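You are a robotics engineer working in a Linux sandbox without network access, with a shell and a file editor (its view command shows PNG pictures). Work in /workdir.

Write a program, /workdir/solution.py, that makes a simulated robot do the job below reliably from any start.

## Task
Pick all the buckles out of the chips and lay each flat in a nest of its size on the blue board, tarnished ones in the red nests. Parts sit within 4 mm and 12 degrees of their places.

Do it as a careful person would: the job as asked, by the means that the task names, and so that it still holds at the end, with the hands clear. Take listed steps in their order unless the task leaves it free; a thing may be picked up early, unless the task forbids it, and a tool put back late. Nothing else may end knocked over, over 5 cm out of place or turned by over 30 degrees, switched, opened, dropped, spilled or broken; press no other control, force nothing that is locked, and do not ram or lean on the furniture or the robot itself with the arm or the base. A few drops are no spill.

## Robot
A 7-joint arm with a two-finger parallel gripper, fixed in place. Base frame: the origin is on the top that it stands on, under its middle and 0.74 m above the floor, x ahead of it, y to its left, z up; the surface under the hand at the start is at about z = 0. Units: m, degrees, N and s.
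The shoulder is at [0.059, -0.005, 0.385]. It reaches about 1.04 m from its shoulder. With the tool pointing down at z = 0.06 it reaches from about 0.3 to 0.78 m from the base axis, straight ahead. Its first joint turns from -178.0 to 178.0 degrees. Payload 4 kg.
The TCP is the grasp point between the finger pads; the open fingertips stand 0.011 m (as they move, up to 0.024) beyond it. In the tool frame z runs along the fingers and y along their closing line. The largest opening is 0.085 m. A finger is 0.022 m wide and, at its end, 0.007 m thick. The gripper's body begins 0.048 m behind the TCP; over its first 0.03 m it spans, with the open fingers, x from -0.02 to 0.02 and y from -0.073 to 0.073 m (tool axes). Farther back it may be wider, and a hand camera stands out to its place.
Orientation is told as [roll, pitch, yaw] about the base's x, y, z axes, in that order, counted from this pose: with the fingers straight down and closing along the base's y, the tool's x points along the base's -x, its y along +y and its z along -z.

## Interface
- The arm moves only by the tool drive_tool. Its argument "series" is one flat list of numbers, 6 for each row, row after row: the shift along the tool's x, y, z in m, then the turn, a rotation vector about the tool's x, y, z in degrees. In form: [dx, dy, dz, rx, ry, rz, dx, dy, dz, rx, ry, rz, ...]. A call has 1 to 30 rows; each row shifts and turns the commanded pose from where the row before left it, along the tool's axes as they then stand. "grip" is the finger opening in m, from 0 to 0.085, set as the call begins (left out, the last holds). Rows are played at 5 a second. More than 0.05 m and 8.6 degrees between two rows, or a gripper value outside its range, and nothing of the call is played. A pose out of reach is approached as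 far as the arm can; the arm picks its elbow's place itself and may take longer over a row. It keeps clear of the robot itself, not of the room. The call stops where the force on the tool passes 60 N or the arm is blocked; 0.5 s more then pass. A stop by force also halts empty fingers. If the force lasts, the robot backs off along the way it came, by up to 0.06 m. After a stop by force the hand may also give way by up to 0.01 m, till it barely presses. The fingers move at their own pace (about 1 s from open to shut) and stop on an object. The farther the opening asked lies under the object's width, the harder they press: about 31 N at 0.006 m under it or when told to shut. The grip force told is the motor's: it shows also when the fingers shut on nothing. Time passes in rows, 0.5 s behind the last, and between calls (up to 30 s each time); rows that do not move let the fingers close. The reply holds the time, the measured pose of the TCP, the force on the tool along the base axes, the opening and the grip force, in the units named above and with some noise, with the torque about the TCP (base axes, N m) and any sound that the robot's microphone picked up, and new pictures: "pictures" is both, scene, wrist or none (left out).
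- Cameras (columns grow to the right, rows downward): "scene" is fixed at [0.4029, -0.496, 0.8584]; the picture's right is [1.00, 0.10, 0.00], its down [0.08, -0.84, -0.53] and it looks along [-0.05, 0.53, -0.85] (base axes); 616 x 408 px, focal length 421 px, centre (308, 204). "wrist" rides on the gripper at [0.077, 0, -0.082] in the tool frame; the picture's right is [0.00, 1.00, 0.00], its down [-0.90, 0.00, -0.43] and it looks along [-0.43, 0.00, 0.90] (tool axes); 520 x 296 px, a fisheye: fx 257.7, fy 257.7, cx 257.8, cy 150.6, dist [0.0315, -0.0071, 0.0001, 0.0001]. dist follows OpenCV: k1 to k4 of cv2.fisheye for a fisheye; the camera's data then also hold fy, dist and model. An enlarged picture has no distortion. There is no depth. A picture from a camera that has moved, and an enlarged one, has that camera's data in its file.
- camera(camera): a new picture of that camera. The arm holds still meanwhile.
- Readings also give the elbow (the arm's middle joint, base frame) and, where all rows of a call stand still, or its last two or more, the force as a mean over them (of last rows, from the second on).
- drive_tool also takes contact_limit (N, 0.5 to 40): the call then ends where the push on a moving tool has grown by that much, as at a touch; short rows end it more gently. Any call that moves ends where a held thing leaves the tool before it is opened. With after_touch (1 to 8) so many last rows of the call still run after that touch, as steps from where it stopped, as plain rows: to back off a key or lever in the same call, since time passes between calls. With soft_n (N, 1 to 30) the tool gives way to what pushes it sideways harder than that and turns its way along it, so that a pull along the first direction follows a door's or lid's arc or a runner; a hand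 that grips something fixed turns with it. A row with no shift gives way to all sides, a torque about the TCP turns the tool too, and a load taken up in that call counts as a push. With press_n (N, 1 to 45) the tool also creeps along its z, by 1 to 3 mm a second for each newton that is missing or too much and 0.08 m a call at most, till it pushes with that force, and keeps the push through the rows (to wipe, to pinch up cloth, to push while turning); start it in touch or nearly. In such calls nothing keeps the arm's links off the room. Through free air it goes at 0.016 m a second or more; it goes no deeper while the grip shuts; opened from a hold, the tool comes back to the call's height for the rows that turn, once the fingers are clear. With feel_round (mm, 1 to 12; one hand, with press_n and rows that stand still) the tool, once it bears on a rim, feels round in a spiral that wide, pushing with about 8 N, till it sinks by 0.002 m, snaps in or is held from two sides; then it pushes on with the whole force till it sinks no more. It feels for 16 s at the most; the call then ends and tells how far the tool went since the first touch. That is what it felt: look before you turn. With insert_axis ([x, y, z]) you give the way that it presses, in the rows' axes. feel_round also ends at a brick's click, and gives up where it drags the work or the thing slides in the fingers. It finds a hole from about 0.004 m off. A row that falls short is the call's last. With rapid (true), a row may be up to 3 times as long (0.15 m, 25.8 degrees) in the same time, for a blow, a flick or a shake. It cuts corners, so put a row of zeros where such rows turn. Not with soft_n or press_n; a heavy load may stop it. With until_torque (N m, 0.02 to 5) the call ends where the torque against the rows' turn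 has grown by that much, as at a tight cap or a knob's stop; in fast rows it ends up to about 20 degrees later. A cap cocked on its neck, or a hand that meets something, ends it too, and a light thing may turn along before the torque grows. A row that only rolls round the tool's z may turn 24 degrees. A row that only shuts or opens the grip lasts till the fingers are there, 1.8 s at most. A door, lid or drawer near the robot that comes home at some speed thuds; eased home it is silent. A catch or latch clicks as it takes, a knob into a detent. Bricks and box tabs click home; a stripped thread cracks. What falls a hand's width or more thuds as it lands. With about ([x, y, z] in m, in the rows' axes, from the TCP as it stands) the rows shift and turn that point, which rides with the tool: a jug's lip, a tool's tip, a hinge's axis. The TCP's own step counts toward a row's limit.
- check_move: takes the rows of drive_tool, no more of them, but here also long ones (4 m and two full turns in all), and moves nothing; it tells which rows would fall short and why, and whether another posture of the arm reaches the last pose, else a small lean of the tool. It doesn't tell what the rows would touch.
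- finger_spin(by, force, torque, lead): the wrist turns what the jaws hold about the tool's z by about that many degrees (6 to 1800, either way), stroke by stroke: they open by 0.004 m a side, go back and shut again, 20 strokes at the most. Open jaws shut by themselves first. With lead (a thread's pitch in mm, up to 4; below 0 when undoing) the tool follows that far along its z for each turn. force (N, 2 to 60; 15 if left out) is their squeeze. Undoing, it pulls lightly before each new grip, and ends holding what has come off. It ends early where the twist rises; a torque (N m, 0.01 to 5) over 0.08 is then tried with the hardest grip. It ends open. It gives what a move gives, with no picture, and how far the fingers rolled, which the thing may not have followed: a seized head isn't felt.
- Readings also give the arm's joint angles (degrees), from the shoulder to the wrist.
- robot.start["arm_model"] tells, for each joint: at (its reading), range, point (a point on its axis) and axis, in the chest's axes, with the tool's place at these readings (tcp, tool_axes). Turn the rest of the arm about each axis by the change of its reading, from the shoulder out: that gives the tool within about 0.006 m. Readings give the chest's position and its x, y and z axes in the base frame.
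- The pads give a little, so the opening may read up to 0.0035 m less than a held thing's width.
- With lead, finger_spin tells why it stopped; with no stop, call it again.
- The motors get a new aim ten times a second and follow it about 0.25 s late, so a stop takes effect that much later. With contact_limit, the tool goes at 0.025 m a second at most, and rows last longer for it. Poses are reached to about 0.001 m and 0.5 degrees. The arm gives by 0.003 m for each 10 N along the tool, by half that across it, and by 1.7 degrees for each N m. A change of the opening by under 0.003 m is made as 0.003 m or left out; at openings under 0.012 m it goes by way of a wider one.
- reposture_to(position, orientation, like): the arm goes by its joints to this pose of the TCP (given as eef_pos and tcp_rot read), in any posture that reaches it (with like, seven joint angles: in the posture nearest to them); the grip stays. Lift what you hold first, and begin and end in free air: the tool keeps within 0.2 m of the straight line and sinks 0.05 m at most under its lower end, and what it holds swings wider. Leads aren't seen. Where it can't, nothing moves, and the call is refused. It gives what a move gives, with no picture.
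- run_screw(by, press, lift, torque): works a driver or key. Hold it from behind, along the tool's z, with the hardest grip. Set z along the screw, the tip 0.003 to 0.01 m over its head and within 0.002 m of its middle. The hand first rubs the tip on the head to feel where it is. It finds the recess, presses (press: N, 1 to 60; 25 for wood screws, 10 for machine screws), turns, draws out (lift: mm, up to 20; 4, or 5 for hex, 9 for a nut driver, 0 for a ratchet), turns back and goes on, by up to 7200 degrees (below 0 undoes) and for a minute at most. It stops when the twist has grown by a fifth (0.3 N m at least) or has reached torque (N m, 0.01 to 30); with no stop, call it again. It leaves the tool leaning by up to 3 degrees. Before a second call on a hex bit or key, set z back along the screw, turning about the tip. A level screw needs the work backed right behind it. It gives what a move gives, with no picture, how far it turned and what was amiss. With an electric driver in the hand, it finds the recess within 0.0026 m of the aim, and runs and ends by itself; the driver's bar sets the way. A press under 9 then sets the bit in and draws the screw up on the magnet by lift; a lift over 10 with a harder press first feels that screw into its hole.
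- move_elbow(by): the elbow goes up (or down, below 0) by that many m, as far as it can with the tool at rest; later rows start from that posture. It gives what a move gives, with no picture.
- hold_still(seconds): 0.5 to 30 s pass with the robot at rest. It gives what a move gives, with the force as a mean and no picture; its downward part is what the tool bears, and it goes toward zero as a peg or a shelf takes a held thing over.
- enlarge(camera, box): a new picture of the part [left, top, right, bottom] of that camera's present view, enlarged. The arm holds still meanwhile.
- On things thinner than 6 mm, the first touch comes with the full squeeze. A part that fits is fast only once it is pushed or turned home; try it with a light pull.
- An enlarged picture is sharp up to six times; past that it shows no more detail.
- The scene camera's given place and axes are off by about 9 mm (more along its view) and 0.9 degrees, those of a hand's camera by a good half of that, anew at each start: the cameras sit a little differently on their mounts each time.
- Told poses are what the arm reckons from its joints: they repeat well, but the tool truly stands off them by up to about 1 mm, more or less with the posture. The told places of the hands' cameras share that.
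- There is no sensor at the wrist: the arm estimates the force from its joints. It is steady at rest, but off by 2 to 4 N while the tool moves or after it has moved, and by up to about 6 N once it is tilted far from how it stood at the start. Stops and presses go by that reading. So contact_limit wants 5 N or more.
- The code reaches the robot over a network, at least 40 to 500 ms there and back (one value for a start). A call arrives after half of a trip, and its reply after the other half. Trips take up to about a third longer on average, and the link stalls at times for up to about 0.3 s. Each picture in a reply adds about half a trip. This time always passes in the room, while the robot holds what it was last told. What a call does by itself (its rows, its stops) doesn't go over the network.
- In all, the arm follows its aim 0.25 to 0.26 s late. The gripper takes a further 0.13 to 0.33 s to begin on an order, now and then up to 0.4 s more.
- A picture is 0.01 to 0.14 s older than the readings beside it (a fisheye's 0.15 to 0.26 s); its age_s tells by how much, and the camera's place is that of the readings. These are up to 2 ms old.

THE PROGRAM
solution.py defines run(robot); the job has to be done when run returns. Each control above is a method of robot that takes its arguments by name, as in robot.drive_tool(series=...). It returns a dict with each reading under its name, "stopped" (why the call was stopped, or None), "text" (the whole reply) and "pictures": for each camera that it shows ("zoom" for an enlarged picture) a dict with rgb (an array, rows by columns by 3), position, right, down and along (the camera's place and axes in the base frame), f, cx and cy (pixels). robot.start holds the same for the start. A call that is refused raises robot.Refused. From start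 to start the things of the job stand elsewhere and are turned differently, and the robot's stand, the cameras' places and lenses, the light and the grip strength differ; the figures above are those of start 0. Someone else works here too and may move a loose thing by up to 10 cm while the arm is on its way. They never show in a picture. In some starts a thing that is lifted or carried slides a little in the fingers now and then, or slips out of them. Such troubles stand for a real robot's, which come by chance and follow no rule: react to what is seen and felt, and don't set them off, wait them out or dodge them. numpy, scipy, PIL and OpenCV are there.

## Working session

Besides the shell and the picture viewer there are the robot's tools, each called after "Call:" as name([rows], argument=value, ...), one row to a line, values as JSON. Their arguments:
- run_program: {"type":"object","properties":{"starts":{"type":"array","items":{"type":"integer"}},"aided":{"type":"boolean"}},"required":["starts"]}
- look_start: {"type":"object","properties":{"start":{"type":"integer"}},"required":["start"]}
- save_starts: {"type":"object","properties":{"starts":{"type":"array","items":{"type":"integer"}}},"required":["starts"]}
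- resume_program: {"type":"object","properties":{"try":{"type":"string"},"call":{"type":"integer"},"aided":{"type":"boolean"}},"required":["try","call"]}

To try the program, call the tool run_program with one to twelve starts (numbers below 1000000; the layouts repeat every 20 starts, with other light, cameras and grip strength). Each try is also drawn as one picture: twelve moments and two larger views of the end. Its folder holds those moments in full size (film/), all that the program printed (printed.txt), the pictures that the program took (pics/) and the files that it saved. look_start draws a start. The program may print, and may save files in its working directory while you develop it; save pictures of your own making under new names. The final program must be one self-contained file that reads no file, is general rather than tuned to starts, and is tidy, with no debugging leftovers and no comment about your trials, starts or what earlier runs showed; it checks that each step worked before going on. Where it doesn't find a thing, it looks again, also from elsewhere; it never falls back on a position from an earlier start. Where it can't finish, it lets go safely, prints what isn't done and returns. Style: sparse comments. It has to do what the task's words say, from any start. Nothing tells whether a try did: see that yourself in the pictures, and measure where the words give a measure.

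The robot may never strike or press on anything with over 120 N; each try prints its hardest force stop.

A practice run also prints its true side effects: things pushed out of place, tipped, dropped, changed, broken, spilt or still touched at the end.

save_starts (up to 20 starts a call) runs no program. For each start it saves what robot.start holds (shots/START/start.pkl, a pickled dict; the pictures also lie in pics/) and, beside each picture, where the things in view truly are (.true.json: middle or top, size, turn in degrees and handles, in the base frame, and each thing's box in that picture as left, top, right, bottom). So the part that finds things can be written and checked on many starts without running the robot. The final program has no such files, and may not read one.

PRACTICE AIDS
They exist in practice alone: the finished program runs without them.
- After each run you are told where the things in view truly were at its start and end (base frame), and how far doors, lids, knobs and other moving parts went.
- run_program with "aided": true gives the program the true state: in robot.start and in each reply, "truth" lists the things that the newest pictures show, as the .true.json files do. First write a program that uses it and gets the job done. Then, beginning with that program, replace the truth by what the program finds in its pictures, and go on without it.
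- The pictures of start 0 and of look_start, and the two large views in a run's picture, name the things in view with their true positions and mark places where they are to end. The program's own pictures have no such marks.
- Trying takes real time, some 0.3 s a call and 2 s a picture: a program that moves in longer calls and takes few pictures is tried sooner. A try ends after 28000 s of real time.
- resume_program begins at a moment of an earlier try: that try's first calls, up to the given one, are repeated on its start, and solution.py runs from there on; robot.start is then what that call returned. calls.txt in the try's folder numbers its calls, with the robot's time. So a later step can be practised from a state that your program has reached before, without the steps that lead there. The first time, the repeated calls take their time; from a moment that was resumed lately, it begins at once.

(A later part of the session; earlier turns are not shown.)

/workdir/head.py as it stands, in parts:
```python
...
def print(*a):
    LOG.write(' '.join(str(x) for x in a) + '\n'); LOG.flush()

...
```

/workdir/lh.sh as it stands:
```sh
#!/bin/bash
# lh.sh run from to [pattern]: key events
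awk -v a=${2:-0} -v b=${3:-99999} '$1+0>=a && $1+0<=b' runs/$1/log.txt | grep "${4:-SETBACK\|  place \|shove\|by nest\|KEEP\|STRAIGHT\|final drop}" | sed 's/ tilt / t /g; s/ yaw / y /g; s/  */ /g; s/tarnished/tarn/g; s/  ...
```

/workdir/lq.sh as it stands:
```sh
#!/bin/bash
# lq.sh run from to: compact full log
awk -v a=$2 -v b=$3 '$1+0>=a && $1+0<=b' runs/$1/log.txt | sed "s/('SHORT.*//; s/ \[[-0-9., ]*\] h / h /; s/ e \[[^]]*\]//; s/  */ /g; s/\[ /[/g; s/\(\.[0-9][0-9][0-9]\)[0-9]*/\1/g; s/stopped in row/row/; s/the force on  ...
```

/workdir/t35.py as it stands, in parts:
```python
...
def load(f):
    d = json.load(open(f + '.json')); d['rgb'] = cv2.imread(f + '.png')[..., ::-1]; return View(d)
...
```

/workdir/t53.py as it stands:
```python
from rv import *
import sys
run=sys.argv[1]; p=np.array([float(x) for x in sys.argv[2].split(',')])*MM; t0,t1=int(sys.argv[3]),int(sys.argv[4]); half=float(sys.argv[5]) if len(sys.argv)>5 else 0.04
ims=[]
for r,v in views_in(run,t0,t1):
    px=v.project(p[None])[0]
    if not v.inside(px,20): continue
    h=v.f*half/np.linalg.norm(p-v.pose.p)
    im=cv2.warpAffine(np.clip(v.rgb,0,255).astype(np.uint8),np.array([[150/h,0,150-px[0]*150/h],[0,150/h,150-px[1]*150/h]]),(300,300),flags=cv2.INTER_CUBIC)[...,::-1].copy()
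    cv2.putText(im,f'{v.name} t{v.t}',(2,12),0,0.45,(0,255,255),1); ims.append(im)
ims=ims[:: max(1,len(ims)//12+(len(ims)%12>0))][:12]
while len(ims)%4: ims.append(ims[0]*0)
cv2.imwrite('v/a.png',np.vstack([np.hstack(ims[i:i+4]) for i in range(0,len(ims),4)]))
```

```bash
cd /workdir && W=200 ./lh.sh 023_start217 0 9999 'SETBACK\|INCH\|STRAIGHT\|SOUND\|DRAG' ; cat > lf.py <<'E'
import sys,re
# when the leaflet's truth moved
E
grep -n "def truth" -A25 build.py dev*.py 2>/dev/null | head -60
```

```text
 424 SETBACK row 9: the held thing left the tool; the commanded pose is now the measured one
 817 SETBACK row 12: the held thing left the tool; the commanded pose is now the measured one
 848 SETBACK the fingers missed
1168 SETBACK row 12: the held thing left the tool; the commanded pose is now the measured one
1318 SETBACK the fingers missed
1348 SETBACK the fingers missed
1561 SETBACK the fingers missed
1588 SETBACK the fingers missed
1614 SETBACK the fingers missed
1667 SETBACK row 3: the force on the tool passed its limit at 64 N (the readings are from after the st
1727 SETBACK the fingers missed
1764 SETBACK the fingers missed
1805 SETBACK the buckle has slipped out
1842 SETBACK the fingers missed
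1892 SETBACK the fingers missed
2065 SETBACK the fingers missed
2108 SETBACK the fingers missed
2135 SETBACK the buckle has moved
2229 INCH
2360 SETBACK row 9: the held thing left the tool; the commanded pose is now the measured one
2379 STRAIGHTEN [-48 23 -25 117 -142 -39 93] [-11 18 2 113 -0 49 1] None
2587 SETBACK the fingers missed
2609 DRAG [524 -14 10] [-20 -35 0] lean 0.0
2621 SETBACK the buckle has to be shifted first
build.py:10:def truth(job, point, nest=None):
build.py-11-    things = [k for k in job.arm.shot.get('truth') or [] if apart(k['centre'], point) < 0.03]
build.py-12-    if not things: return ''
build.py-13-    k = min(things, key=lambda k: np.linalg.norm(k['centre'] - point))
build.py-14-    if nest: return f"| TRUE {((job.room.board.pose @ nest.seat).local(k['centre']) / MM).round(1)} yaw {wrap(k['yaw'] - job.room.board.pose.yaw):.0f} tilt {k['tilt']} z {k['foot_top_z']}"
build.py-15-    return f"| true {k['name'][:4]} {(np.array(k['centre']) / MM).round()} yaw {k['yaw']} tilt {k['tilt']}"
build.py-16-def robot_keys(arm): return set(arm.robot.start) | {'stopped', 'text', 'pictures', 'truth'}
build.py-17-_KEPT = []
build.py-18-def keep(job, tag, b, v):
build.py-19-    if tag == 'inspect' and len(b.guesses) < 7 and b.score > 0.5: return
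build.py-20-    import pickle, os
build.py-21-    os.makedirs('views', exist_ok=True); _KEPT.append(0)
build.py-22-    pickle.dump(dict(tag=tag, t=int(_time.time() - _LOG[1]), size=b.size, pose=(b.pose.p, b.pose.R), guesses=[(g.p, g.R) for g in b.guesses], pic=dict(job.arm.shot['pictures']['zoom']), tool=(v.tool.p, v.tool.R), opening=v.opening, mount=v.mount.copy(), gains=job.arm.gains, truth=job.arm.shot.get('truth'), board=(job.room.board.pose.p, job.room.board.pose.R)), open('views/%03d.pkl' % len(_KEPT), 'wb'))
build.py-23-np.set_printoptions(suppress=True, linewidth=200, legacy='1.25')
build.py-24-'''
build.py-25-TAIL = '''
build.py-26-_run = run
build.py-27-def run(robot):
build.py-28-    try: _run(robot)
build.py-29-    except KeyboardInterrupt: print('TIME LIMIT')
build.py-30-    except Exception:
build.py-31-        import traceback; open('error.txt', 'w').write(traceback.format_exc()); print('CRASH', traceback.format_exc().splitlines()[-1])
build.py-32-'''
build.py-33-parts = sorted(glob.glob('/workdir/src/[a-y]_*.py'))
build.py-34-text = ''.join(open(p).read() for p in parts)
build.py-35-mode = sys.argv[1] if len(sys.argv) > 1 else 'dev'
```

```bash
cd /workdir && W=210 ./lq.sh 023_start217 1612 1690 | head -70
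```

```text
1613 at [0.426 0.08 0.030] h 291 F [0.8, -0.1, 7.6] w 0.042 0.5 
1613 closed 42.7 of 36.1 high 2.9 0.5
1614 at [0.426 0.08 0.030] h 291 F [0.7, -0.1, 7.7] w 0.042 1.2 
1614 SETBACK the fingers missed
1617 at [0.425 0.079 0.059] h 292 F [-1.1, -0.1, -2.3] w 0.042 0.0 
1619 elbow 0.046 to 0.006 [2 48 -14 120 38 16 76] 1573.4 None
1619 HANDLE <small [461.5 -123.6 11.6] yaw 91.6 tilt 28.4 s 0.57 c 0.21 b -0.04> open 4
1621 at [0.490 -0.166 0.062] h 331 F [-0.8, -0.3, -0.1] w 0.085 0.1 
1625 seen <small [451.6 -128.4 6.9] yaw 68.8 tilt 20.2 s 0.20 c 0.24 b -0.01> 0.2 | true smal [452. -128. 6.] yaw 69.0 tilt 0
1629 at [0.493 -0.126 0.078] h 371 F [-0.7, -0.8, -1.4] w 0.085 0.1 
1633 seen <small [452. -127.3 6.3] yaw 69.7 tilt 0.7 s 0.33 c 0.24 b -0.02> 0.33 | true smal [452. -128. 6.] yaw 69.0 tilt 0
1634 option 8.9 risk 0.05 of 712
1640 at [0.450 -0.122 0.061] h 312 F [0.8, 0.0, -1.3] w 0.067 0.1 
1640 grip <grip ROUGH h 225 lean 0 along -6.6 sink 2.5 bite 3.2 span 6.7> for None
1643 again <small [452.6 -127.4 6. ] yaw 69.8 tilt 0.3 s 0.39 c 0.30 b -0.05>
1645 at [0.450 -0.121 0.061] h 312 F [0.8, 0.0, -1.2] w 0.043 0.0 
1647 at [0.45 -0.120 0.046] h 312 F [-0.7, -1.2, -0.2] w 0.043 0.1 
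1649 at [0.450 -0.121 0.046] h 312 F [-0.8, -0.1, -0.6] w 0.043 0.1 
1650 at [0.451 -0.120 0.048 ] h 312 F [-0.1, -1.9, -1.0] w 0.043 0.0 
1654 at [0.450 -0.121 0.027] h 311 F [-0.9, -0.7, 1.0] w 0.043 0.1 
1656 at [0.450 -0.121 0.027 ] h 312 F [-0.7, -0.4, 2.1] w 0.040 0.2 
1657 at [0.450 -0.121 0.027] h 312 F [0.8, 1.6, 1.8] w 0.037 3.8 
1660 at [0.450 -0.121 0.027] h 311 F [0.7, 0.0, 2.1] w 0.037 21.7 
1660 closed 37.7 of 37.6 high 0.5 21.7
1665 at [0.451 -0.121 0.035 ] h 312 F [9.8, -2.2, -28.8] w 0.036 24.8 the arm fell short 
1665 soft lift [1.1 -0.7 -11.9] None
1667 at [0.452 -0.122 0.038] h 312 F [0.7, -2.1, 5.4] w 0.029 0.4 row 3: passed its limit at 64 N (the readings are from after the stop); the commanded pose is now the measu 
1667 SETBACK row 3: passed its limit at 64 N (the readings are from after the st
1669 at [0.449 -0.121 0.059] h 312 F [0.3, -0.1, -2.8] w 0.029 0.1 
1672 at [0.473 -0.168 0.257] h 323 F [-0.5, 0.0, -0.8] w 0.085 0.0 
1677 HANDLE <small [456.3 -129. 9.5] yaw 68.4 tilt 24.3 s 0.44 c 0.17 b -0.03> open 4
1682 at [0.478 -0.176 0.060] h 324 F [-0.3, -0.1, -0.7] w 0.085 0.2 
1685 seen <small [456. -128.9 9.5] yaw 67.9 tilt 11.0 s 0.44 c 0.25 b -0.04> 0.44 | true smal [456. -130. 9.] yaw 68.0 tilt 11
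1689 at [0.483 -0.145 0.074] h 348 F [-0.1, -2.2, -1.2] w 0.085 0.1 
```

```bash
cd /workdir && Q=1 W=170 ./lq.sh 023_start217 2205 2275 | head -60; grep -h "sheet\|board at" runs/023_start217/log.txt; python3 - <<'E'
import pickle,glob
for r in ('023_start217','023_start206'):
  for f in sorted(glob.glob(f'runs/{r}/views/*.pkl')):
    d=pickle.load(open(f,'rb'))
    for k in d['truth'] or []:
        if 'leaf' in k['name']: print(r,d['t'],k['centre'],k['yaw'])
E
```

```text
2205 at [0.198 0.057 0.083] h 37 q [67 53 21 135 -5 27 -136] 
2207 at [0.100 0.288 0.096] h 8 q [96 55 18 101 -11 63 -160] 
2208 at [0.048 0.257 0.091] h 2 q [109 56 22 106 -16 61 -160] 
2208 place small [-108. -94.] drop 6.6 short 0.026
2210 at [0.050 0.241 0.062] h 2 q [108 60 21 108 -18 55 -159] 
2212 held <small [51.4 235.8 39.8] yaw -44.6 tilt 1.1 s 0.88 c 0.00 b -0.02> was 0.76 change [-0.3 0.2 0.6] [0. 1. -0.1] | true smal [52. 236. 39.] yaw -45.0 tilt 0
2212 board off [-0.3 0.5 0.3]
2212 final drop 6.8 short 0.023 gap 4.2
2213 at [0.048 0.231 0.050] h 1 q [111 62 24 109 -21 55 -157] 
2214 at [0.049 0.231 0.050] h 1 q [111 62 24 109 -21 55 -156] 
2215 at [0.049 0.231 0.050] h 2 q [111 62 24 109 -21 55 -156] 
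2216 at [0.049 0.231 0.051] h 1 q [111 62 24 110 -21 54 -157] 
2218 at [0.049 0.231 0.049] h 1 q [111 62 24 109 -21 54 -156] 
2218 release off [0. -0.1 0.1]
2219 at [0.049 0.231 0.049] h 1 q [111 62 24 109 -21 54 -156] 
2220 at [0.046 0.256 0.091] h 1 q [112 58 26 106 -19 62 -158] 
2220 HANDLE <small [50.1 224.3 26. ] yaw -44.8 tilt 1.8 s 0.85 c 0.00 b -0.01> open 3
2222 at [0.060 0.289 0.055] h -6 q [103 61 26 102 -27 61 -160] 
2224 seen <small [50.4 224.6 26.3] yaw -44.0 tilt 2.7 s 0.87 c 0.00 b -0.01> guessed 0.86 | true smal [51. 225. 26.] yaw -44.0 tilt 2
2224 by nest [-108. -94.] [0. 23.2 5.7] 0.8 2.7 | TRUE [0.1 24.2 6. ] yaw 1 tilt 2 z [0.023, 0.029]
2227 check: row 25, 26, 27, 28, 29, 30 (row 25: the arm would meet the robot's body; short by 0.002 m and 13.0 degrees; another posture of the arm reaches the last pose)
2228 check: row 25, 26, 27, 28, 29, 30 (row 25: the arm would meet the robot's body; short by 0.002 m and 8.0 degrees; another posture of the arm reaches the last pose)
2228 check: row 7 (row 7: the arm would meet the robot's body; short by 0.008 m and 6.0 degrees; another posture of the arm reaches the last pose)
2229 check: row 8 (row 8: the arm would meet the robot's body; short by 0.007 m and 5.0 degrees; another posture of the arm reaches the last pose)
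2229 INCH
2230 elbow 0.018 to 0.004 [96 59 14 102 -16 57 -170] 2077.1 None
2231 at [0.061 0.287 0.060] h 27 q [89 59 7 101 -12 58 -142] 
2232 at [0.064 0.282 0.063] h 59 q [80 59 -2 100 -5 59 -116] 
2234 at [0.065 0.279 0.067] h 91 q [72 60 -12 100 1 59 -91] 
2235 at [0.067 0.276 0.072] h 124 q [63 64 -23 98 9 63 -67] 
2236 elbow 0.019 to 0.003 [72 61 -8 99 -4 62 -54] 2085.4 None
2238 at [0.069 0.271 0.075] h 156 q [64 63 -18 98 3 64 -29] 
2239 elbow 0.012 to 0.003 [69 62 -9 99 -5 64 -21] 2088.4 None
2240 at [0.071 0.269 0.078] h 189 q [61 64 -19 97 3 66 4] 
2241 elbow 0.014 to 0.005 [67 63 -10 98 -6 66 12] 2091.4 None
2242 at [0.073 0.266 0.083] h 221 q [59 66 -20 96 1 68 36] 
2244 elbow 0.015 to 0.004 [65 64 -10 97 -6 68 44] 2094.4 None
2246 at [0.074 0.262 0.087] h 253 q [56 67 -20 96 1 70 68] 
2247 elbow 0.016 to 0.003 [64 64 -8 96 -10 71 79] 2097.6 None
2249 at [0.075 0.259 0.092] h 285 q [56 67 -18 95 -2 72 103] 
2250 elbow 0.014 to 0.003 [63 66 -8 95 -10 73 111] 2100.6 None
2251 at [0.077 0.255 0.095] h 317 q [54 69 -18 94 -3 75 135] 
2252 elbow 0.013 to 0.003 [61 67 -8 94 -11 76 143] 2103.6 None
2253 at [0.078 0.253 0.098] h 341 q [54 70 -16 93 -5 77 161] 
2254 elbow 0.011 to 0.006 [58 69 -12 93 -9 77 165] 2106.2 None
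2254 shove [0.3 39.7] to [0.5 32.7] low 22.0 lean 61.0 skew 0 gap 4.1
2257 at [0.078 0.252 0.048] h 341 q [53 76 -18 89 -2 74 159] 
2259 at [0.078 0.253 0.043] h 340 q [53 77 -18 89 -2 74 159] 
2260 at [0.078 0.253 0.043] h 340 q [54 77 -18 89 -2 73 159] 
2261 at [0.078 0.252 0.043] h 340 q [53 77 -18 89 -2 73 159] 
2263 at [0.070 0.244 0.042] h 340 q [53 77 -19 91 -2 72 159] 
2263 stroke -0.1 to -1.0 left 1.6 F 1.6 
2264 at [0.072 0.247 0.044 ] h 340 q [53 77 -19 91 -1 72 158] 
2265 at [0.079 0.252 0.098] h 341 q [52 70 -20 93 -3 76 158] 
2265 HANDLE <small [45.3 219.4 25.1] yaw -44.8 tilt 16.6 s 0.87 c 0.00 b -0.01> open 3
2266 at [0.071 0.266 0.079] h 346 q [56 66 -24 97 6 66 157] 
2267 elbow 0.023 to 0.004 [65 63 -10 98 -6 66 170] 2121.4 None
2268 at [0.062 0.284 0.055] h 351 q [70 61 -21 102 14 56 156] 
2270 seen <small [44.2 219.4 25.6] yaw -44.3 tilt 16.7 s 0.80 c 0.00 b -0.07> guessed 0.79 | true smal [45. 219. 25.] yaw -45.0 tilt 16
2270 by nest [-108. -94.] [-0.5 15. 4.9] 0.5 16.7 | TRUE [0.1 15.7 5. ] yaw -0 tilt 16 z [0.018, 0.031]
  49 board at [0.177  0.1984 0.    ] -44.76
  66 sheet [0.182 0.158 0.   ] 2.0
```

```bash
cd /workdir && W=200 ./lh.sh 023_start206 0 9999 'SETBACK\|INCH\|STRAIGHT\|SOUND\|DRAG' | cut -c1-110; ls runs/023_start217/film runs/023_start217/pics | head -30
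```

```text
 406 SETBACK row 4: the held thing left the tool; the commanded pose is now the measured one
 920 SOUND ['heard: thud']
 920 SETBACK row 12: the held thing left the tool; the commanded pose is now the measured one
 985 STRAIGHTEN [2 43 20 129 154 -59 -169] [38 29 10 95 -5 56 5] None
1300 SETBACK the buckle has slipped out
1341 SETBACK the fingers missed
1506 SETBACK the fingers missed
1535 SETBACK the fingers missed
1612 STRAIGHTEN [6 55 27 106 104 -43 -42] [36 28 8 96 -5 56 5] None
1742 SETBACK the buckle has moved
1783 SETBACK the fingers missed
1869 SETBACK the fingers missed
1895 SETBACK the fingers missed
1932 SETBACK the fingers missed
2041 SETBACK row 4: the held thing left the tool; the commanded pose is now the measured one
2056 INCH
2077 SETBACK row 3: the held thing left the tool; the commanded pose is now the measured one
2094 INCH
2099 DRAG [122 171 24] [39 -10 0] lean 45.0
2108 SETBACK the buckle has to be shifted first
2450 SETBACK the fingers missed
2540 SETBACK the fingers missed
2568 SETBACK the fingers missed
runs/023_start217/film:
00_0s.png
01_73s.png
02_153s.png
03_295s.png
04_564s.png
05_776s.png
06_967s.png
07_1323s.png
08_1807s.png
09_2224s.png
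10_2597s.png
11_2965s.png

runs/023_start217/pics:
000_scene.json
000_scene.png
000_wrist.json
000_wrist.png
012_wrist.json
012_wrist.png
019_wrist.json
019_wrist.png
026_wrist.json
026_wrist.png
032_zoom.json
032_zoom.png
037_zoom.json
037_zoom.png
046_zoom.json
```

```bash
cd /workdir && python3 - <<'E'
from PIL import Image
import glob
fs=sorted(glob.glob('runs/023_start217/film/*.png'))
print([Image.open(f).size for f in fs][:2])
E
python3 - <<'E'
import cv2,glob,numpy as np
fs=sorted(glob.glob('/workdir/runs/023_start217/film/*.png'))
ims=[cv2.imread(f) for f in fs]
a=ims[0].astype(int)
out=[np.clip(np.abs(i.astype(int)-a)*3,0,255).astype(np.uint8) for i in ims]
out=[cv2.resize(o,None,fx=0.5,fy=0.5,interpolation=cv2.INTER_AREA) for o in [ims[0]]+out[1:]]
cv2.imwrite('/workdir/v/a.png',np.vstack([np.hstack(out[i*4:i*4+4]) for i in range(3)]))
E
```

```text
[(640, 400), (640, 400)]
```

View /workdir/v/a.png

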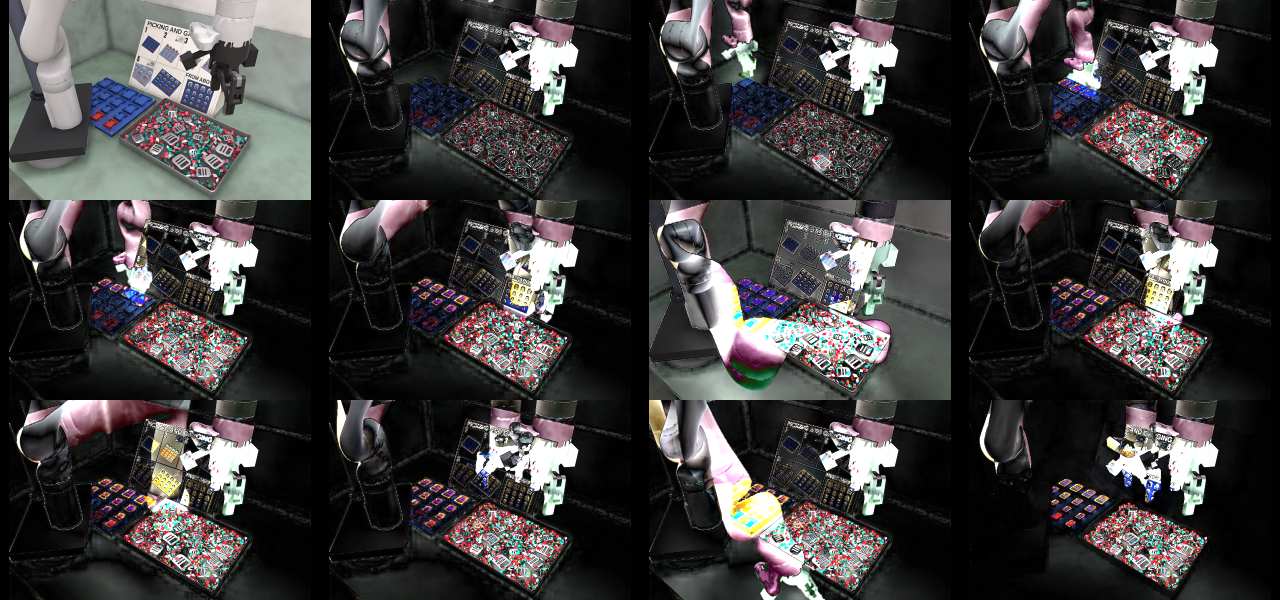

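```bash
cd /workdir && python3 - <<'E'
import cv2,glob,numpy as np
rows=[]
for r in ('217','206'):
    fs=sorted(glob.glob(f'/workdir/runs/023_start{r}/film/*.png'))
    a,b=cv2.imread(fs[0]),cv2.imread(fs[-1])
    rows.append(np.hstack([a,b,np.clip(np.abs(a.astype(int)-b)*3,0,255).astype(np.uint8)]))
cv2.imwrite('/workdir/v/a.png',cv2.resize(np.vstack(rows),None,fx=0.8,fy=0.8,interpolation=cv2.INTER_AREA))
E
tail -5 runs/023_start217/printed.txt; ls shots | head -30
```

```text
0
1
10
11
12
13
14
15
16
17
18
19
2
3
4
5
6
7
8
9
```

View /workdir/v/a.png

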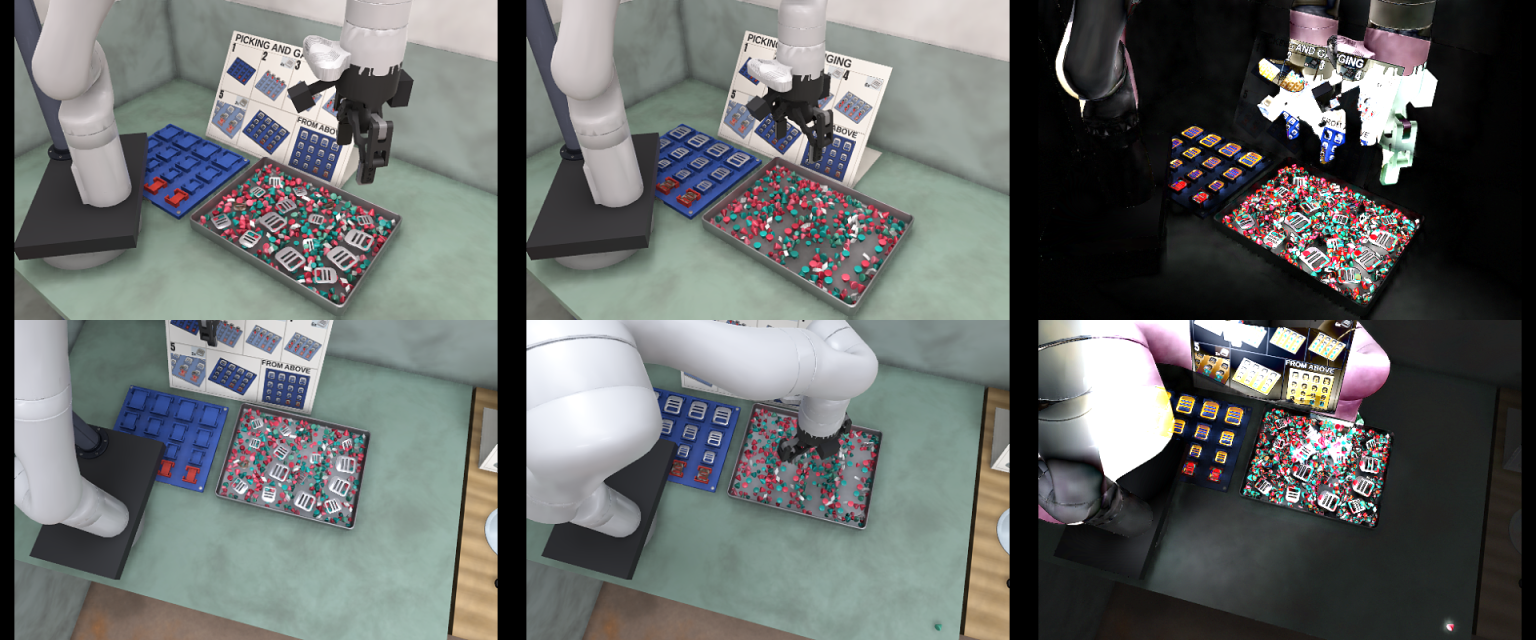

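```bash
cd /workdir && W=150 ./lh.sh 023_start206 2420 3200 'SETBACK\|HANDLE\|seen\|  grip\|closed\|survey\|   <' | head -50
```

```text
2425 HANDLE <small [-20.7 274.9 18.8] y 1.8 t 73.7 s 0.64 b -0.21> open 2
2430 seen <small [-25.7 276.6 21.9] y 2.3 t 25.9 s 0.32 b -0.20> 0.32 | true medi [-23 282 21] y 0.0 t 0
2438 seen <small [-23.8 268 22.9] y -179.1 t 37.2 s 0.29 b -0.28> 0.29 | true medi [-23 282 21] y 0.0 t 0
2440 grip <grip h 90 lean -37 along -6.2 sink 4.5 bite 4.1 span 9.5> for None
2449 closed 21.1 of 28.0 high 1.3 1.5
2450 SETBACK the fingers missed
2451 HANDLE <small [-22.7 194.1 26] y 0.1 t 1.8 s 0.45> open 2
2454 seen <small [-22.5 194.1 26.2] y 2.2 t 0.6 s 0.73 b -0.11> guessed 0.74 | true smal [-23 194 27] y -179.0 t 178
2470 HANDLE <small [-22.7 187.3 25.1] y 0.1 t 16.6 s 0.73 b -0.11> open 2
2482 seen <small [-22.6 181.3 24.2] y 0.8 t 14.0 s 0.33 b -0.20> guessed 0.28 | true smal [-23 182 24] y 180.0 t 161
2487 seen <small [-22.4 179.1 23.6] y -1.9 t 16.9 s 0.47 b -0.26> guessed 0.45 | true smal [-23 182 24] y 180.0 t 161
2501 HANDLE <small [-22.7 171.1 20] y 0.1 t 0.0 s 0.47 b -0.26> open 2
2508 seen <small [-22.3 172.2 20.1] y -0.7 t 2.5 s 0.39 b -0.24> guessed 0.42 | true smal [-23 171 20] y 180.0 t 180
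2512 seen <small [-22.7 170.1 20.5] y 1.8 t 2.0 s 0.44 b -0.29> guessed 0.43 | true smal [-23 171 20] y 180.0 t 180
2512 HANDLE <small [-23.8 268 22.9] y -179.1 t 37.2 s 0.29 b -0.28> open 1
2518 seen <small [-20.9 273.9 23.4] y 3.3 t 49.8 s 0.32 b -0.18> 0.32 | true medi [-23 282 21] y 0.0 t 0
2524 seen <small [-24.5 268 29] y -179.6 t 45.8 s 0.34 b -0.35> 0.34 | true medi [-23 282 21] y 0.0 t 0
2531 grip <grip h 270 lean 76 along 0.0 sink 3.0 bite 3.6 span 11.2> for None
2539 closed 21.1 of 28.0 high 0.0 0.0
2540 SETBACK the fingers missed
2541 HANDLE <small [-24.5 268 29] y -179.6 t 45.8 s 0.34 b -0.35> open 1
2545 seen <small [-23.8 273.9 23.6] y -1.8 t 43.4 s 0.34 b -0.14> 0.34 | true medi [-23 282 21] y 0.0 t 0
2552 seen <small [-24.6 267.8 28.8] y 178.8 t 42.6 s 0.31 b -0.32> 0.31 | true medi [-23 282 21] y 0.0 t 0
2559 grip <grip h 270 lean 88 along 0.0 sink 3.0 bite 4.2 span 12.3> for None
2567 closed 21.1 of 28.0 high -0.3 0.1
2568 SETBACK the fingers missed
2569 HANDLE <small [-24.6 267.8 28.8] y 178.8 t 42.6 s 0.31 b -0.32> open 1
2574 seen <small [-19.8 276.5 33.4] y -1.6 t 32.2 s 0.35 b -0.16> 0.35 | true medi [-23 282 21] y 0.0 t 0
2581 seen <small [-25.2 271 25.5] y -176.3 t 33.3 s 0.26 b -0.23> 0.26 | true medi [-23 282 21] y 0.0 t 0
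2644 survey 0
2710 survey 0
2954 survey 0
3023 survey 0
```

```bash
cd /workdir && W=150 ./lh.sh 023_start206 1700 2420 'SETBACK\|HANDLE\|seen\|  grip\|closed\|examined\|set down\|side\|  place\|wedged\|CLEAR' | cut -c1-135 | head -90
```

```text
1710 seen <tarn [194.2 172.3 19.9] y 0.3 t 0.4 s 0.77 b 0.12> guessed 0.77 | true tarn [194 173 20] y 0.0 t 0
1710 HANDLE <small [608.5 362.5 13.9] y -107.1 t 30.4 s 0.60 c 0.06> open 3
1721 seen <small [608.3 361.4 9.1] y -104.8 t 37.3 s 0.52 c 0.05> 0.52 | true smal [610 364 14] y 79.0 t 143
1733 seen <small [609.7 362.4 13] y -103.1 t 36.8 s 0.35 c 0.07 b -0.03> 0.35 | true smal [610 364 14] y 79.0 t 143
1739 grip <grip ROUGH h 270 lean 0 along 9.9 sink 9.4 bite 3.4 span 7.3> for None
1742 SETBACK the buckle has moved
1742 HANDLE <small [609.7 362.4 13] y -103.1 t 36.8 s 0.35 c 0.07 b -0.03> open 3
1749 seen <small [609 361.6 10] y -103.7 t 33.8 s 0.67 c 0.05> 0.67 | true smal [610 364 14] y 80.0 t 144
1753 grip <grip ROUGH h 300 lean 0 along 3.3 sink 6.7 bite 3.5 span 5.6> for None
1781 closed 13.5 of 34.4 high 1.6 0.0
1783 SETBACK the fingers missed
1786 HANDLE <small [609 361.6 10] y -103.7 t 33.8 s 0.67 c 0.05> open 3
1792 seen <small [626.4 366.2 13.1] y 107.9 t 61.5 s 0.01 c 0.21> 0.01 | true smal [607 368 18] y -149.0 t 90
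1801 seen <small [608.6 365.2 9.4] y -70.3 t 58.6 s -0.06 c 0.22> -0.06 | true smal [607 368 18] y -149.0 t 90
1836 HANDLE <small [471.6 361.2 2.2] y 20.9 t 40.6 s 0.30 c 0.25 b 0.05> open 3
1844 seen <tarn [473.3 360 6.6] y 17.0 t 2.8 s 0.45 c 0.26 b 0.09> 0.45 | true tarn [473 360 6] y 17.0 t 0
1851 seen <tarn [473.3 359.9 7.1] y 16.9 t 2.4 s 0.42 c 0.24 b 0.08> 0.42 | true tarn [473 360 6] y 17.0 t 0
1855 grip <grip h 180 lean -0 along 8.2 sink 3.0 bite 2.9 span 10.1> for None
1868 closed 39.6 of 33.2 high 4.2 0.6
1869 SETBACK the fingers missed
1871 HANDLE <tarn [473.3 359.9 7.1] y 16.9 t 2.4 s 0.42 c 0.24 b 0.08> open 3
1875 seen <tarn [473.2 362.1 6.6] y 16.1 t 1.4 s 0.44 c 0.24 b 0.09> 0.44 | true tarn [472 363 6] y 16.0 t 0
1880 seen <tarn [473 362.1 6.3] y 16.0 t 0.6 s 0.39 c 0.23 b 0.08> 0.39 | true tarn [472 363 6] y 16.0 t 0
1884 grip <grip h 180 lean -1 along 0.0 sink 3.0 bite 2.9 span 15.7> for None
1894 closed 39.6 of 33.2 high 2.7 1.8
1895 SETBACK the fingers missed
1898 HANDLE <tarn [473 362.1 6.3] y 16.0 t 0.6 s 0.39 c 0.23 b 0.08> open 3
1903 seen <tarn [473.2 361.4 4.9] y 16.0 t 0.8 s 0.44 c 0.24 b 0.07> 0.44 | true tarn [472 363 6] y 16.0 t 0
1912 seen <tarn [473.3 362 6.7] y 16.1 t 0.7 s 0.42 c 0.23 b 0.07> 0.42 | true tarn [472 363 6] y 16.0 t 0
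1921 grip <grip ROUGH h 315 lean 0 along -3.3 sink 2.5 bite 3.0 span 7.8> for None
1931 closed 43.6 of 37.6 high 4.1 0.8
1932 SETBACK the fingers missed
1935 HANDLE <tarn [473.3 362 6.7] y 16.1 t 0.7 s 0.42 c 0.23 b 0.07> open 3
1940 seen <tarn [473 362.6 6.1] y 15.6 t 0.1 s 0.43 c 0.23 b 0.09> 0.43 | true tarn [472 363 6] y 16.0 t 0
1948 seen <tarn [473.2 362.4 6.5] y 15.9 t 0.4 s 0.37 c 0.24 b 0.08> 0.37 | true tarn [472 363 6] y 16.0 t 0
1954 grip <grip h 180 lean 30 along 6.2 sink 3.0 bite 1.8 span 3.9> for None
1970 closed 33.3 of 33.2 high 0.1 24.5
1989 set down excess 0 flat lean 35 low 1.7
1996 HANDLE <tarn [415.8 -4.5 2] y -75.0 t 0.0 s 0.37 c 0.24 b 0.08> open 3
2001 seen <tarn [417.5 -4 2.3] y -75.8 t 1.0 s 0.61 b 0.12> 0.61 | true tarn [417 -3 2] y -76.0 t 0
2007 side up 0.56 down 0.4
2012 side up 0.7 down 0.49
2012 examined <tarn [417.4 -4 2.3] y -75.7 t 0.4 s 0.60 b 0.12> things 0 clean True
2017 grip <grip h 0 lean 35 along 4.1 sink 2.0 bite 1.3 span 1.7> for [36 -94]
2028 closed 32.7 of 33.2 high 1.3 16.8
2036 place tarn [36 -94] drop 5.4 short 0.0
2041 SETBACK row 4: the held thing left the tool; the commanded pose is now the measured one
2048 HANDLE <tarn [130.5 162.7 22] y 7.9 t 13.6 s 0.72 b 0.10> open 3
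2053 seen <tarn [131.4 163.1 25.9] y 8.4 t 16.4 s 0.71 b 0.11> 0.71 | true tarn [131 163 25] y 9.0 t 16
2062 grip <grip ROUGH h 315 lean 62 along 0.0 sink 7.1 bite 4.2 span 4.5> for None
2077 closed 27.7 of 37.3 high 2.3 13.3
2077 SETBACK row 3: the held thing left the tool; the commanded pose is now the measured one
2087 HANDLE <tarn [121.5 171.1 21] y 17.4 t 11.5 s 0.82 b 0.11> open 3
2091 seen <tarn [122.1 170.5 23.9] y 17.1 t 13.0 s 0.76 b 0.11> 0.76 | true tarn [121 171 24] y 17.0 t 13
2108 SETBACK the buckle has to be shifted first
2108 HANDLE <tarn [154 162 23.9] y 17.1 t 13.0 s 0.76 b 0.11> open 3
2112 seen <small [136.3 157.7 25.9] y -143.7 t 7.9 s 0.19 c 0.02 b -0.06> 0.19 | true tarn [130 165 24] y 36.0 t 12
2116 seen <small [138.1 155.3 27.1] y -144.1 t 6.8 s 0.19 c 0.01 b -0.08> 0.19 | true tarn [130 165 24] y 36.0 t 12
2121 HANDLE <tarn [130.5 164.1 21.4] y 36.3 t 10.7 s 0.83 b 0.10> open 3
2125 seen <tarn [130.5 164.9 24.6] y 36.5 t 12.6 s 0.81 b 0.11> 0.81 | true tarn [130 165 24] y 36.0 t 12
2128 grip <grip h 0 lean 56 along -6.2 sink 3.0 bite 1.7 span 3.9> for None
2137 closed 32.7 of 33.2 high 0.2 24.5
2148 set down excess 0 flat lean 57 low 1.1
2153 HANDLE <tarn [415.8 -4.5 2] y -75.0 t 0.0 s 0.81 b 0.11> open 3
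2157 seen <tarn [416.2 -4.8 2.4] y -75.1 t 1.3 s 0.65 b 0.11> 0.65 | true tarn [416 -4 2] y -75.0 t 0
2160 side up 0.73 down 0.55
2160 examined <tarn [416.3 -4.7 2.1] y -75.2 t 0.3 s 0.69 b 0.11> things 0 clean True
2162 grip <grip h 0 lean 35 along 4.1 sink 2.0 bite 1.3 span 1.7> for [36 -94]
2170 closed 32.7 of 33.2 high -0.1 25.0
2174 place tarn [36 -94] drop 6.8 short 0.0
2185 HANDLE <tarn [121.7 171.3 20] y 0.1 t 0.0 s 0.69 b 0.11> open 3
2193 seen <tarn [120.9 171.3 19.9] y 0.7 t 0.4 s 0.68 b 0.11> guessed 0.68 | true tarn [121 172 20] y 0.0 t 0
2196 at [0.039 0.259 0.203] [5.1, 0.0, 148.2] h 57 q [148 55 97 134 -56 75 -49] F [-0.6, 1.1, 0.3] w 0.084 0.0 e [-10 11.1 11.1] row 7:
2199 at [0.023 0.309 0.236] [3.6, 11.8, 105.6] h 10 q [147 57 93 116 -49 85 -109] F [-1.1, 2.8, 2.0] w 0.084 0.0 e [-2.4 6.6 7.8] row 8
2233 CLEAR <stray [630 -107 4] 16x10 chip True>
2240 wedged? [<small [626.8 -97.2 11.6] y -0.9 t 66.3 s -0.11>, <small [630.2 -119.5 11.3] y -179.5 t 67.8 s -0.12>]
2268 CLEAR <stray [630 -108 4] 15x9 chip True>
2317 at [0.123 0.251 0.243] [3.9, 21.0, 148.6] h 54 q [148 55 96 126 -36 68 -65] F [-1.5, 2.6, 1.0] w 0.085 0.0 e [-15.1 -2.2 5.1] row 
2357 HANDLE <small [164.8 32.1 1.9] y -121.7 t 4.3 s 0.88> open 2
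2368 seen <small [164.8 32.1 0.3] y -121.7 t 8.9 s 0.85> 0.85 | true smal [164 32 2] y 58.0 t 180
2375 side up 0.35 down 0.34
2378 side up 0.34 down 0.33
2381 side up 0.5 down 0.45
2384 side up 0.49 down 0.45
2384 examined <small [164.9 31.8 1.4] y -121.5 t 2.4 s 0.45> things 0 clean True
2389 grip <grip h 90 lean 62 along 4.1 sink 2.0 bite 2.5 span 5.0> for [-108 -94]
2400 closed 28.1 of 28.0 high 0.6 24.1
2413 place small [-108 -94] drop 6.6 short 0.029
```

```bash
cd /workdir && for r in runs/02[23]_start*; do grep -h "take up\|lifted" $r/log.txt | sed "s/^/${r#runs/} /" ; done | awk '{printf "%s%s", $0, (NR%2? " ":"\n")}' | sed 's/  */ /g; s/_start//g; s/take up <stray//; s/chip //; s/0[0-9]* [0-9]* lifted/L/' | cut -c1-120 | head -60
```

```text
022100 1751  [ 544. -332. 4.] 12x10 True> width 5.6 2.6 high 0.3 L 4.8 0.4
022100 1774  [ 504. -305. 4.] 11x10 True> width 2.8 2.0 high 0.5 L 2.8 2.0
022100 2817  [ 79. 411. 4.] 41x5 False> width 41.2 3.9 high -0.4 L 41.2 26.8
022101 1400  [ 517. -323. 4.] 33x4 False> width 32.8 16.0 high -0.3 L 32.8 36.1
022101 1593  [ 469. -451. 4.] 27x6 False> width 0.0 19.5 high 1.0 022101 1616 take up <stray [ 479. -458. 4.] 37x21 chip
L 30.7 0.0 022101 2096  [ 368. -330. 4.] 32x4 False> width 32.8 19.8 high 0.5
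L 32.8 36.2 022102 3330  [ 318. -190. 4.] 17x4 True> width 4.4 1.6 high 0.5
L 4.4 1.9 022103 1033  [322. 4. 4.] 33x4 False> width 32.6 11.0 high 0.5
L 32.6 22.9 022103 1774  [254. 210. 4.] 18x16 True> width 9.6 2.1 high 0.1
L 9.6 2.0 022104 592  [ 327. -209. 4.] 13x11 True> width 1.9 1.9 high -0.4
L 1.9 1.7 022104 1685  [ 332. -251. 4.] 25x7 True> width 3.3 1.3 high 0.5
L 1.9 0.0 022104 1708  [ 332. -252. 4.] 25x7 True> width 0.0 11.5 high 0.4
022104 1731  [ 330. -252. 4.] 25x6 True> width 11.1 0.5 high 0.4 L 3.0 0.0
022104 3278  [ 256. -158. 4.] 42x6 False> width 41.1 4.6 high -0.2 L 41.1 33.8
022106 520  [647. 64. 4.] 36x5 False> width 32.9 13.4 high 0.3 L 32.9 30.3
022109 1421  [ 407. -348. 4.] 11x10 True> width 1.5 1.0 high 1.2 L 1.2 0.1
022109 1447  [ 409. -346. 4.] 11x4 True> width 2.4 1.3 high 0.6 L 2.7 1.0
022109 1476  [ 394. -365. 4.] 13x10 True> width 2.0 0.9 high -0.6 L 2.0 1.7
022113 1778  [ 370. -233. 4.] 10x6 True> width 2.0 0.1 high 0.0 L 2.0 0.0
022113 1809  [ 369. -235. 4.] 11x7 True> width 2.0 0.1 high -0.1 L 2.0 0.0
022113 1833  [ 368. -234. 4.] 10x7 True> width 1.2 0.0 high -0.4 L 1.2 0.0
022113 1963  [ 368. -234. 4.] 13x11 True> width 2.3 2.7 high 0.4 L 1.6 0.0
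022113 1984  [ 364. -237. 4.] 12x11 True> width 5.2 2.5 high 0.3 L 5.2 2.7
022115 1522  [ 100. -282. 4.] 15x14 True> width 9.2 2.0 high -0.0 L 9.2 2.2
022115 1868  [ 4. -296. 4.] 16x9 True> width 11.2 0.2 high 0.3 L 3.2 1.9
022116 1771  [546. 54. 4.] 18x16 True> width 9.6 2.5 high 0.4 L 9.6 1.9
022117 493  [ 476. -369. 4.] 36x5 False> width 32.8 15.4 high -0.1 L 32.8 30.0
022117 1802  [ 377. -366. 4.] 11x9 True> width 3.2 0.9 high 0.4 L 3.2 0.3
022117 1828  [ 386. -356. 4.] 12x10 True> width 8.0 0.1 high -0.8 L 1.2 0.0
022117 1849  [ 386. -355. 4.] 12x10 True> width 6.0 1.6 high -0.0 L 6.0 2.0
022117 2127  [ 306. -249. 4.] 32x4 False> width 32.8 1.6 high -0.1 L 32.8 28.2
023202 1591  [ 323. -277. 4.] 15x14 True> width 7.5 4.1 high 0.3 L 6.5 1.7
023204 1419  [ 371. -293. 4.] 15x13 True> width 6.7 5.2 high 0.8 L 6.7 4.9
023206 2261  [ 629. -107. 4.] 16x9 True> width 2.6 2.0 high 0.3 L 2.6 2.1
023208 1704  [ 663. -238. 4.] 14x14 True> width 9.7 2.8 high 0.2 L 9.7 2.6
023209 1034  [ 255. -188. 4.] 12x10 True> width 1.5 0.8 high 0.4 L 1.2 0.0
023209 1058  [ 257. -192. 4.] 11x10 True> width 1.5 0.4 high 1.0 L 1.5 0.1
023209 1073  [ 258. -189. 4.] 12x10 True> width 11.1 0.1 high -0.1 L 2.1 0.0
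023209 1138  [ 408. -347. 4.] 11x10 True> width 2.1 1.8 high -0.1 L 1.5 0.1
023209 1156  [ 409. -345. 4.] 11x10 True> width 6.0 1.0 high 1.0 L 2.7 0.1
023209 1171  [ 410. -347. 4.] 11x10 True> width 8.4 0.0 high 0.5 L 2.7 0.1
023209 1467  [ 260. -200. 4.] 10x10 True> width 11.1 0.5 high -0.2 L 2.7 0.1
023209 1489  [ 257. -203. 4.] 10x7 True> width 2.1 0.1 high -1.2 L 1.5 0.0
023209 1509  [ 256. -204. 4.] 10x10 True> width 2.7 0.0 high -0.2 L 2.7 0.1
023209 1543  [ 262. -207. 4.] 11x10 True> width 2.7 0.7 high -0.7 L 2.4 0.2
023209 1565  [ 281. -271. 4.] 11x9 True> width 10.5 0.0 high -0.2 L 2.7 0.1
023209 1580  [ 280. -270. 4.] 11x10 True> width 2.1 1.8 high -0.5 L 2.1 2.0
023209 1634  [ 256. -178. 4.] 11x10 True> width 2.7 0.4 high 0.8 L 2.4 0.1
023209 1656  [ 255. -178. 4.] 11x10 True> width 2.4 1.3 high 0.1 L 2.1 0.0
023209 1680  [ 254. -180. 4.] 12x9 True> width 5.7 1.0 high -0.8 L 1.2 0.1
023209 2007  [ 257. -178. 4.] 12x11 True> width 6.0 2.3 high -0.4 L 5.1 0.6
023209 2024  [ 297. -185. 4.] 13x11 True> width 6.0 3.4 high -1.4 L 6.0 3.5
023215 1637  [ 41. -441. 4.] 10x8 True> width 10.8 0.2 high -0.8 L 2.0 1.6
```

```bash
cd /workdir && python3 t53.py 023_start209 0.257,-0.19,0.004 1000 2030 0.016 2>&1 | tail -2; W=130 ./lq.sh 023_start209 1024 1040
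```

```text
1025 at [0.255 -0.188 0.090] h 89 F [-0.9, -1.4, 0.4] w 0.03 0.0 
1027 at [0.255 -0.186 0.03 ] h 89 F [-1.2, -4.1, 1.5] w 0.03 0.0 
1028 at [0.255 -0.186 0.03 ] h 89 F [-1.2, -4.2, 1.5] w 0.026 0.0 
1029 at [0.255 -0.186 0.029] h 89 F [-1.2, -4.2, 1.4] w 0.021 0.1 
1029 at [0.255 -0.186 0.029] h 89 F [-1.2, -4.1, 1.4] w 0.018 0.0 
1030 at [0.255 -0.186 0.029] h 89 F [-1.3, -4.2, 1.4] w 0.015 0.0 
1031 at [0.255 -0.186 0.029] h 89 F [-1.2, -4.1, 1.4] w 0.012 0.0 
1031 at [0.255 -0.186 0.029] h 89 F [-1.2, -4.1, 1.4] w 0.008 0.8 
1033 at [0.255 -0.186 0.029] h 89 F [-1.3, -4.2, 1.5] w 0.006 0.3 
1034 at [0.255 -0.186 0.030] h 89 F [-1.4, -4.2, 2.1] w 0.001 0.8 
1034 take up <stray [255. -188. 4.] 12x10 chip True> width 1.5 0.8 high 0.4
1035 at [0.256 -0.187 0.09 ] h 89 F [-1.1, -1.3, -0.4] w 0.001 0.0 
1035 lifted 1.2 0.0
1035 CLEAR <stray [255. -188. 4.] 12x10 chip True>
1037 at [0.419 -0.079 0.270] h 58 F [-0.4, -2.6, 2.1] w 0.001 0.1 
```

View /workdir/v/a.png

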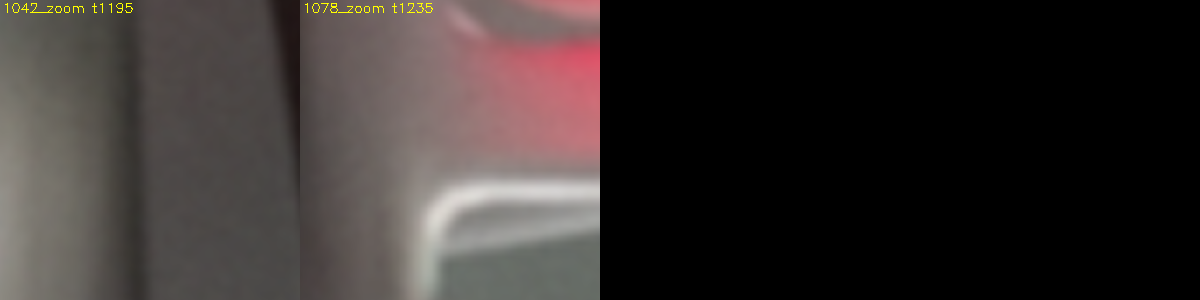

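```bash
cd /workdir && cat t53.py; python3 t53.py 023_start209 257,-190,4 1000 2030 16 2>&1 | tail -2
```

```text
from rv import *
import sys
run=sys.argv[1]; p=np.array([float(x) for x in sys.argv[2].split(',')])*MM; t0,t1=int(sys.argv[3]),int(sys.argv[4]); half=float(sys.argv[5]) if len(sys.argv)>5 else 0.04
ims=[]
for r,v in views_in(run,t0,t1):
    px=v.project(p[None])[0]
    if not v.inside(px,20): continue
    h=v.f*half/np.linalg.norm(p-v.pose.p)
    im=cv2.warpAffine(np.clip(v.rgb,0,255).astype(np.uint8),np.array([[150/h,0,150-px[0]*150/h],[0,150/h,150-px[1]*150/h]]),(300,300),flags=cv2.INTER_CUBIC)[...,::-1].copy()
    cv2.putText(im,f'{v.name} t{v.t}',(2,12),0,0.45,(0,255,255),1); ims.append(im)
ims=ims[:: max(1,len(ims)//12+(len(ims)%12>0))][:12]
while len(ims)%4: ims.append(ims[0]*0)
cv2.imwrite('v/a.png',np.vstack([np.hstack(ims[i:i+4]) for i in range(0,len(ims),4)]))
```

View /workdir/v/a.png

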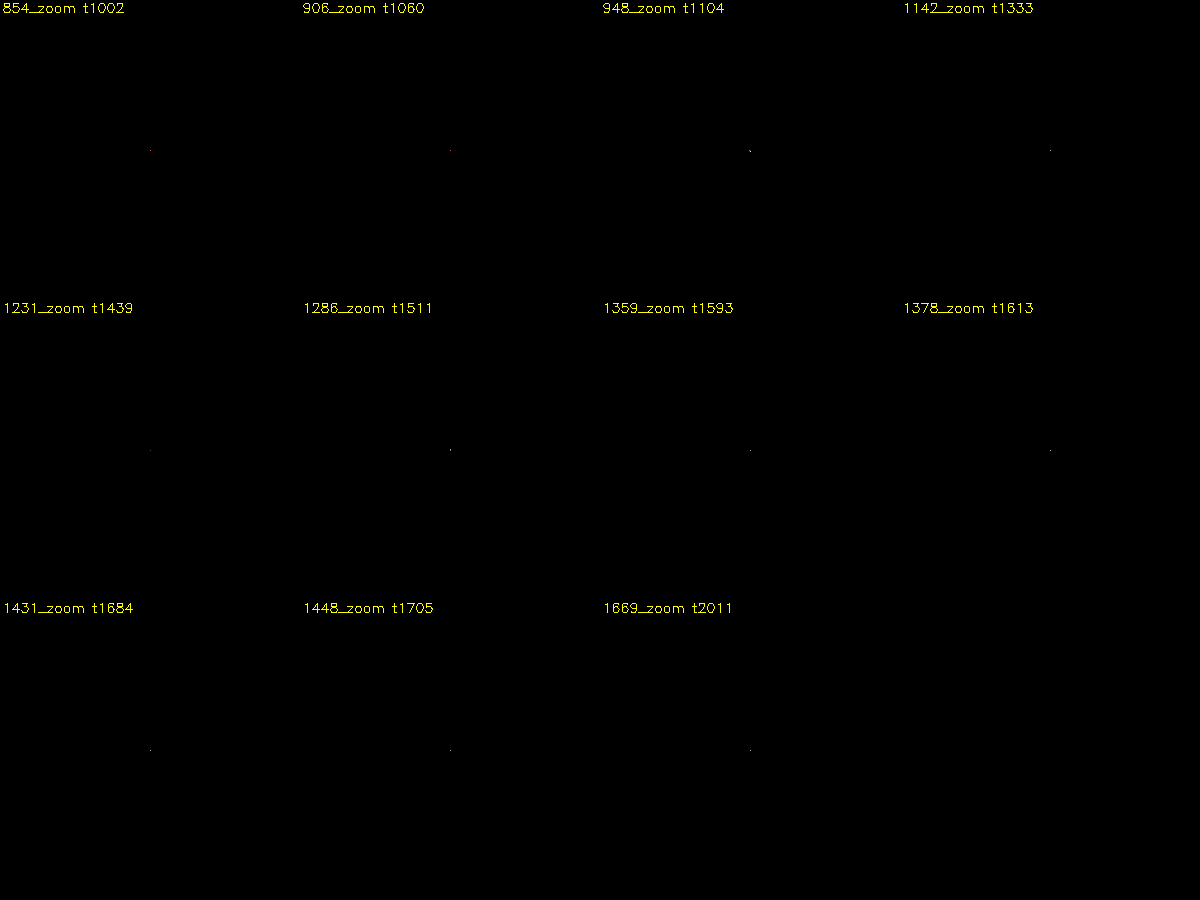

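```bash
cd /workdir && python3 t53.py 023_start209 257,-190,4 1000 2030 0.02 2>&1 | tail -2; python3 -c "
import cv2; a=cv2.imread('v/a.png'); cv2.imwrite('v/a.png',cv2.resize(a,None,fx=.7,fy=.7))"
```

```text
(no output)
```

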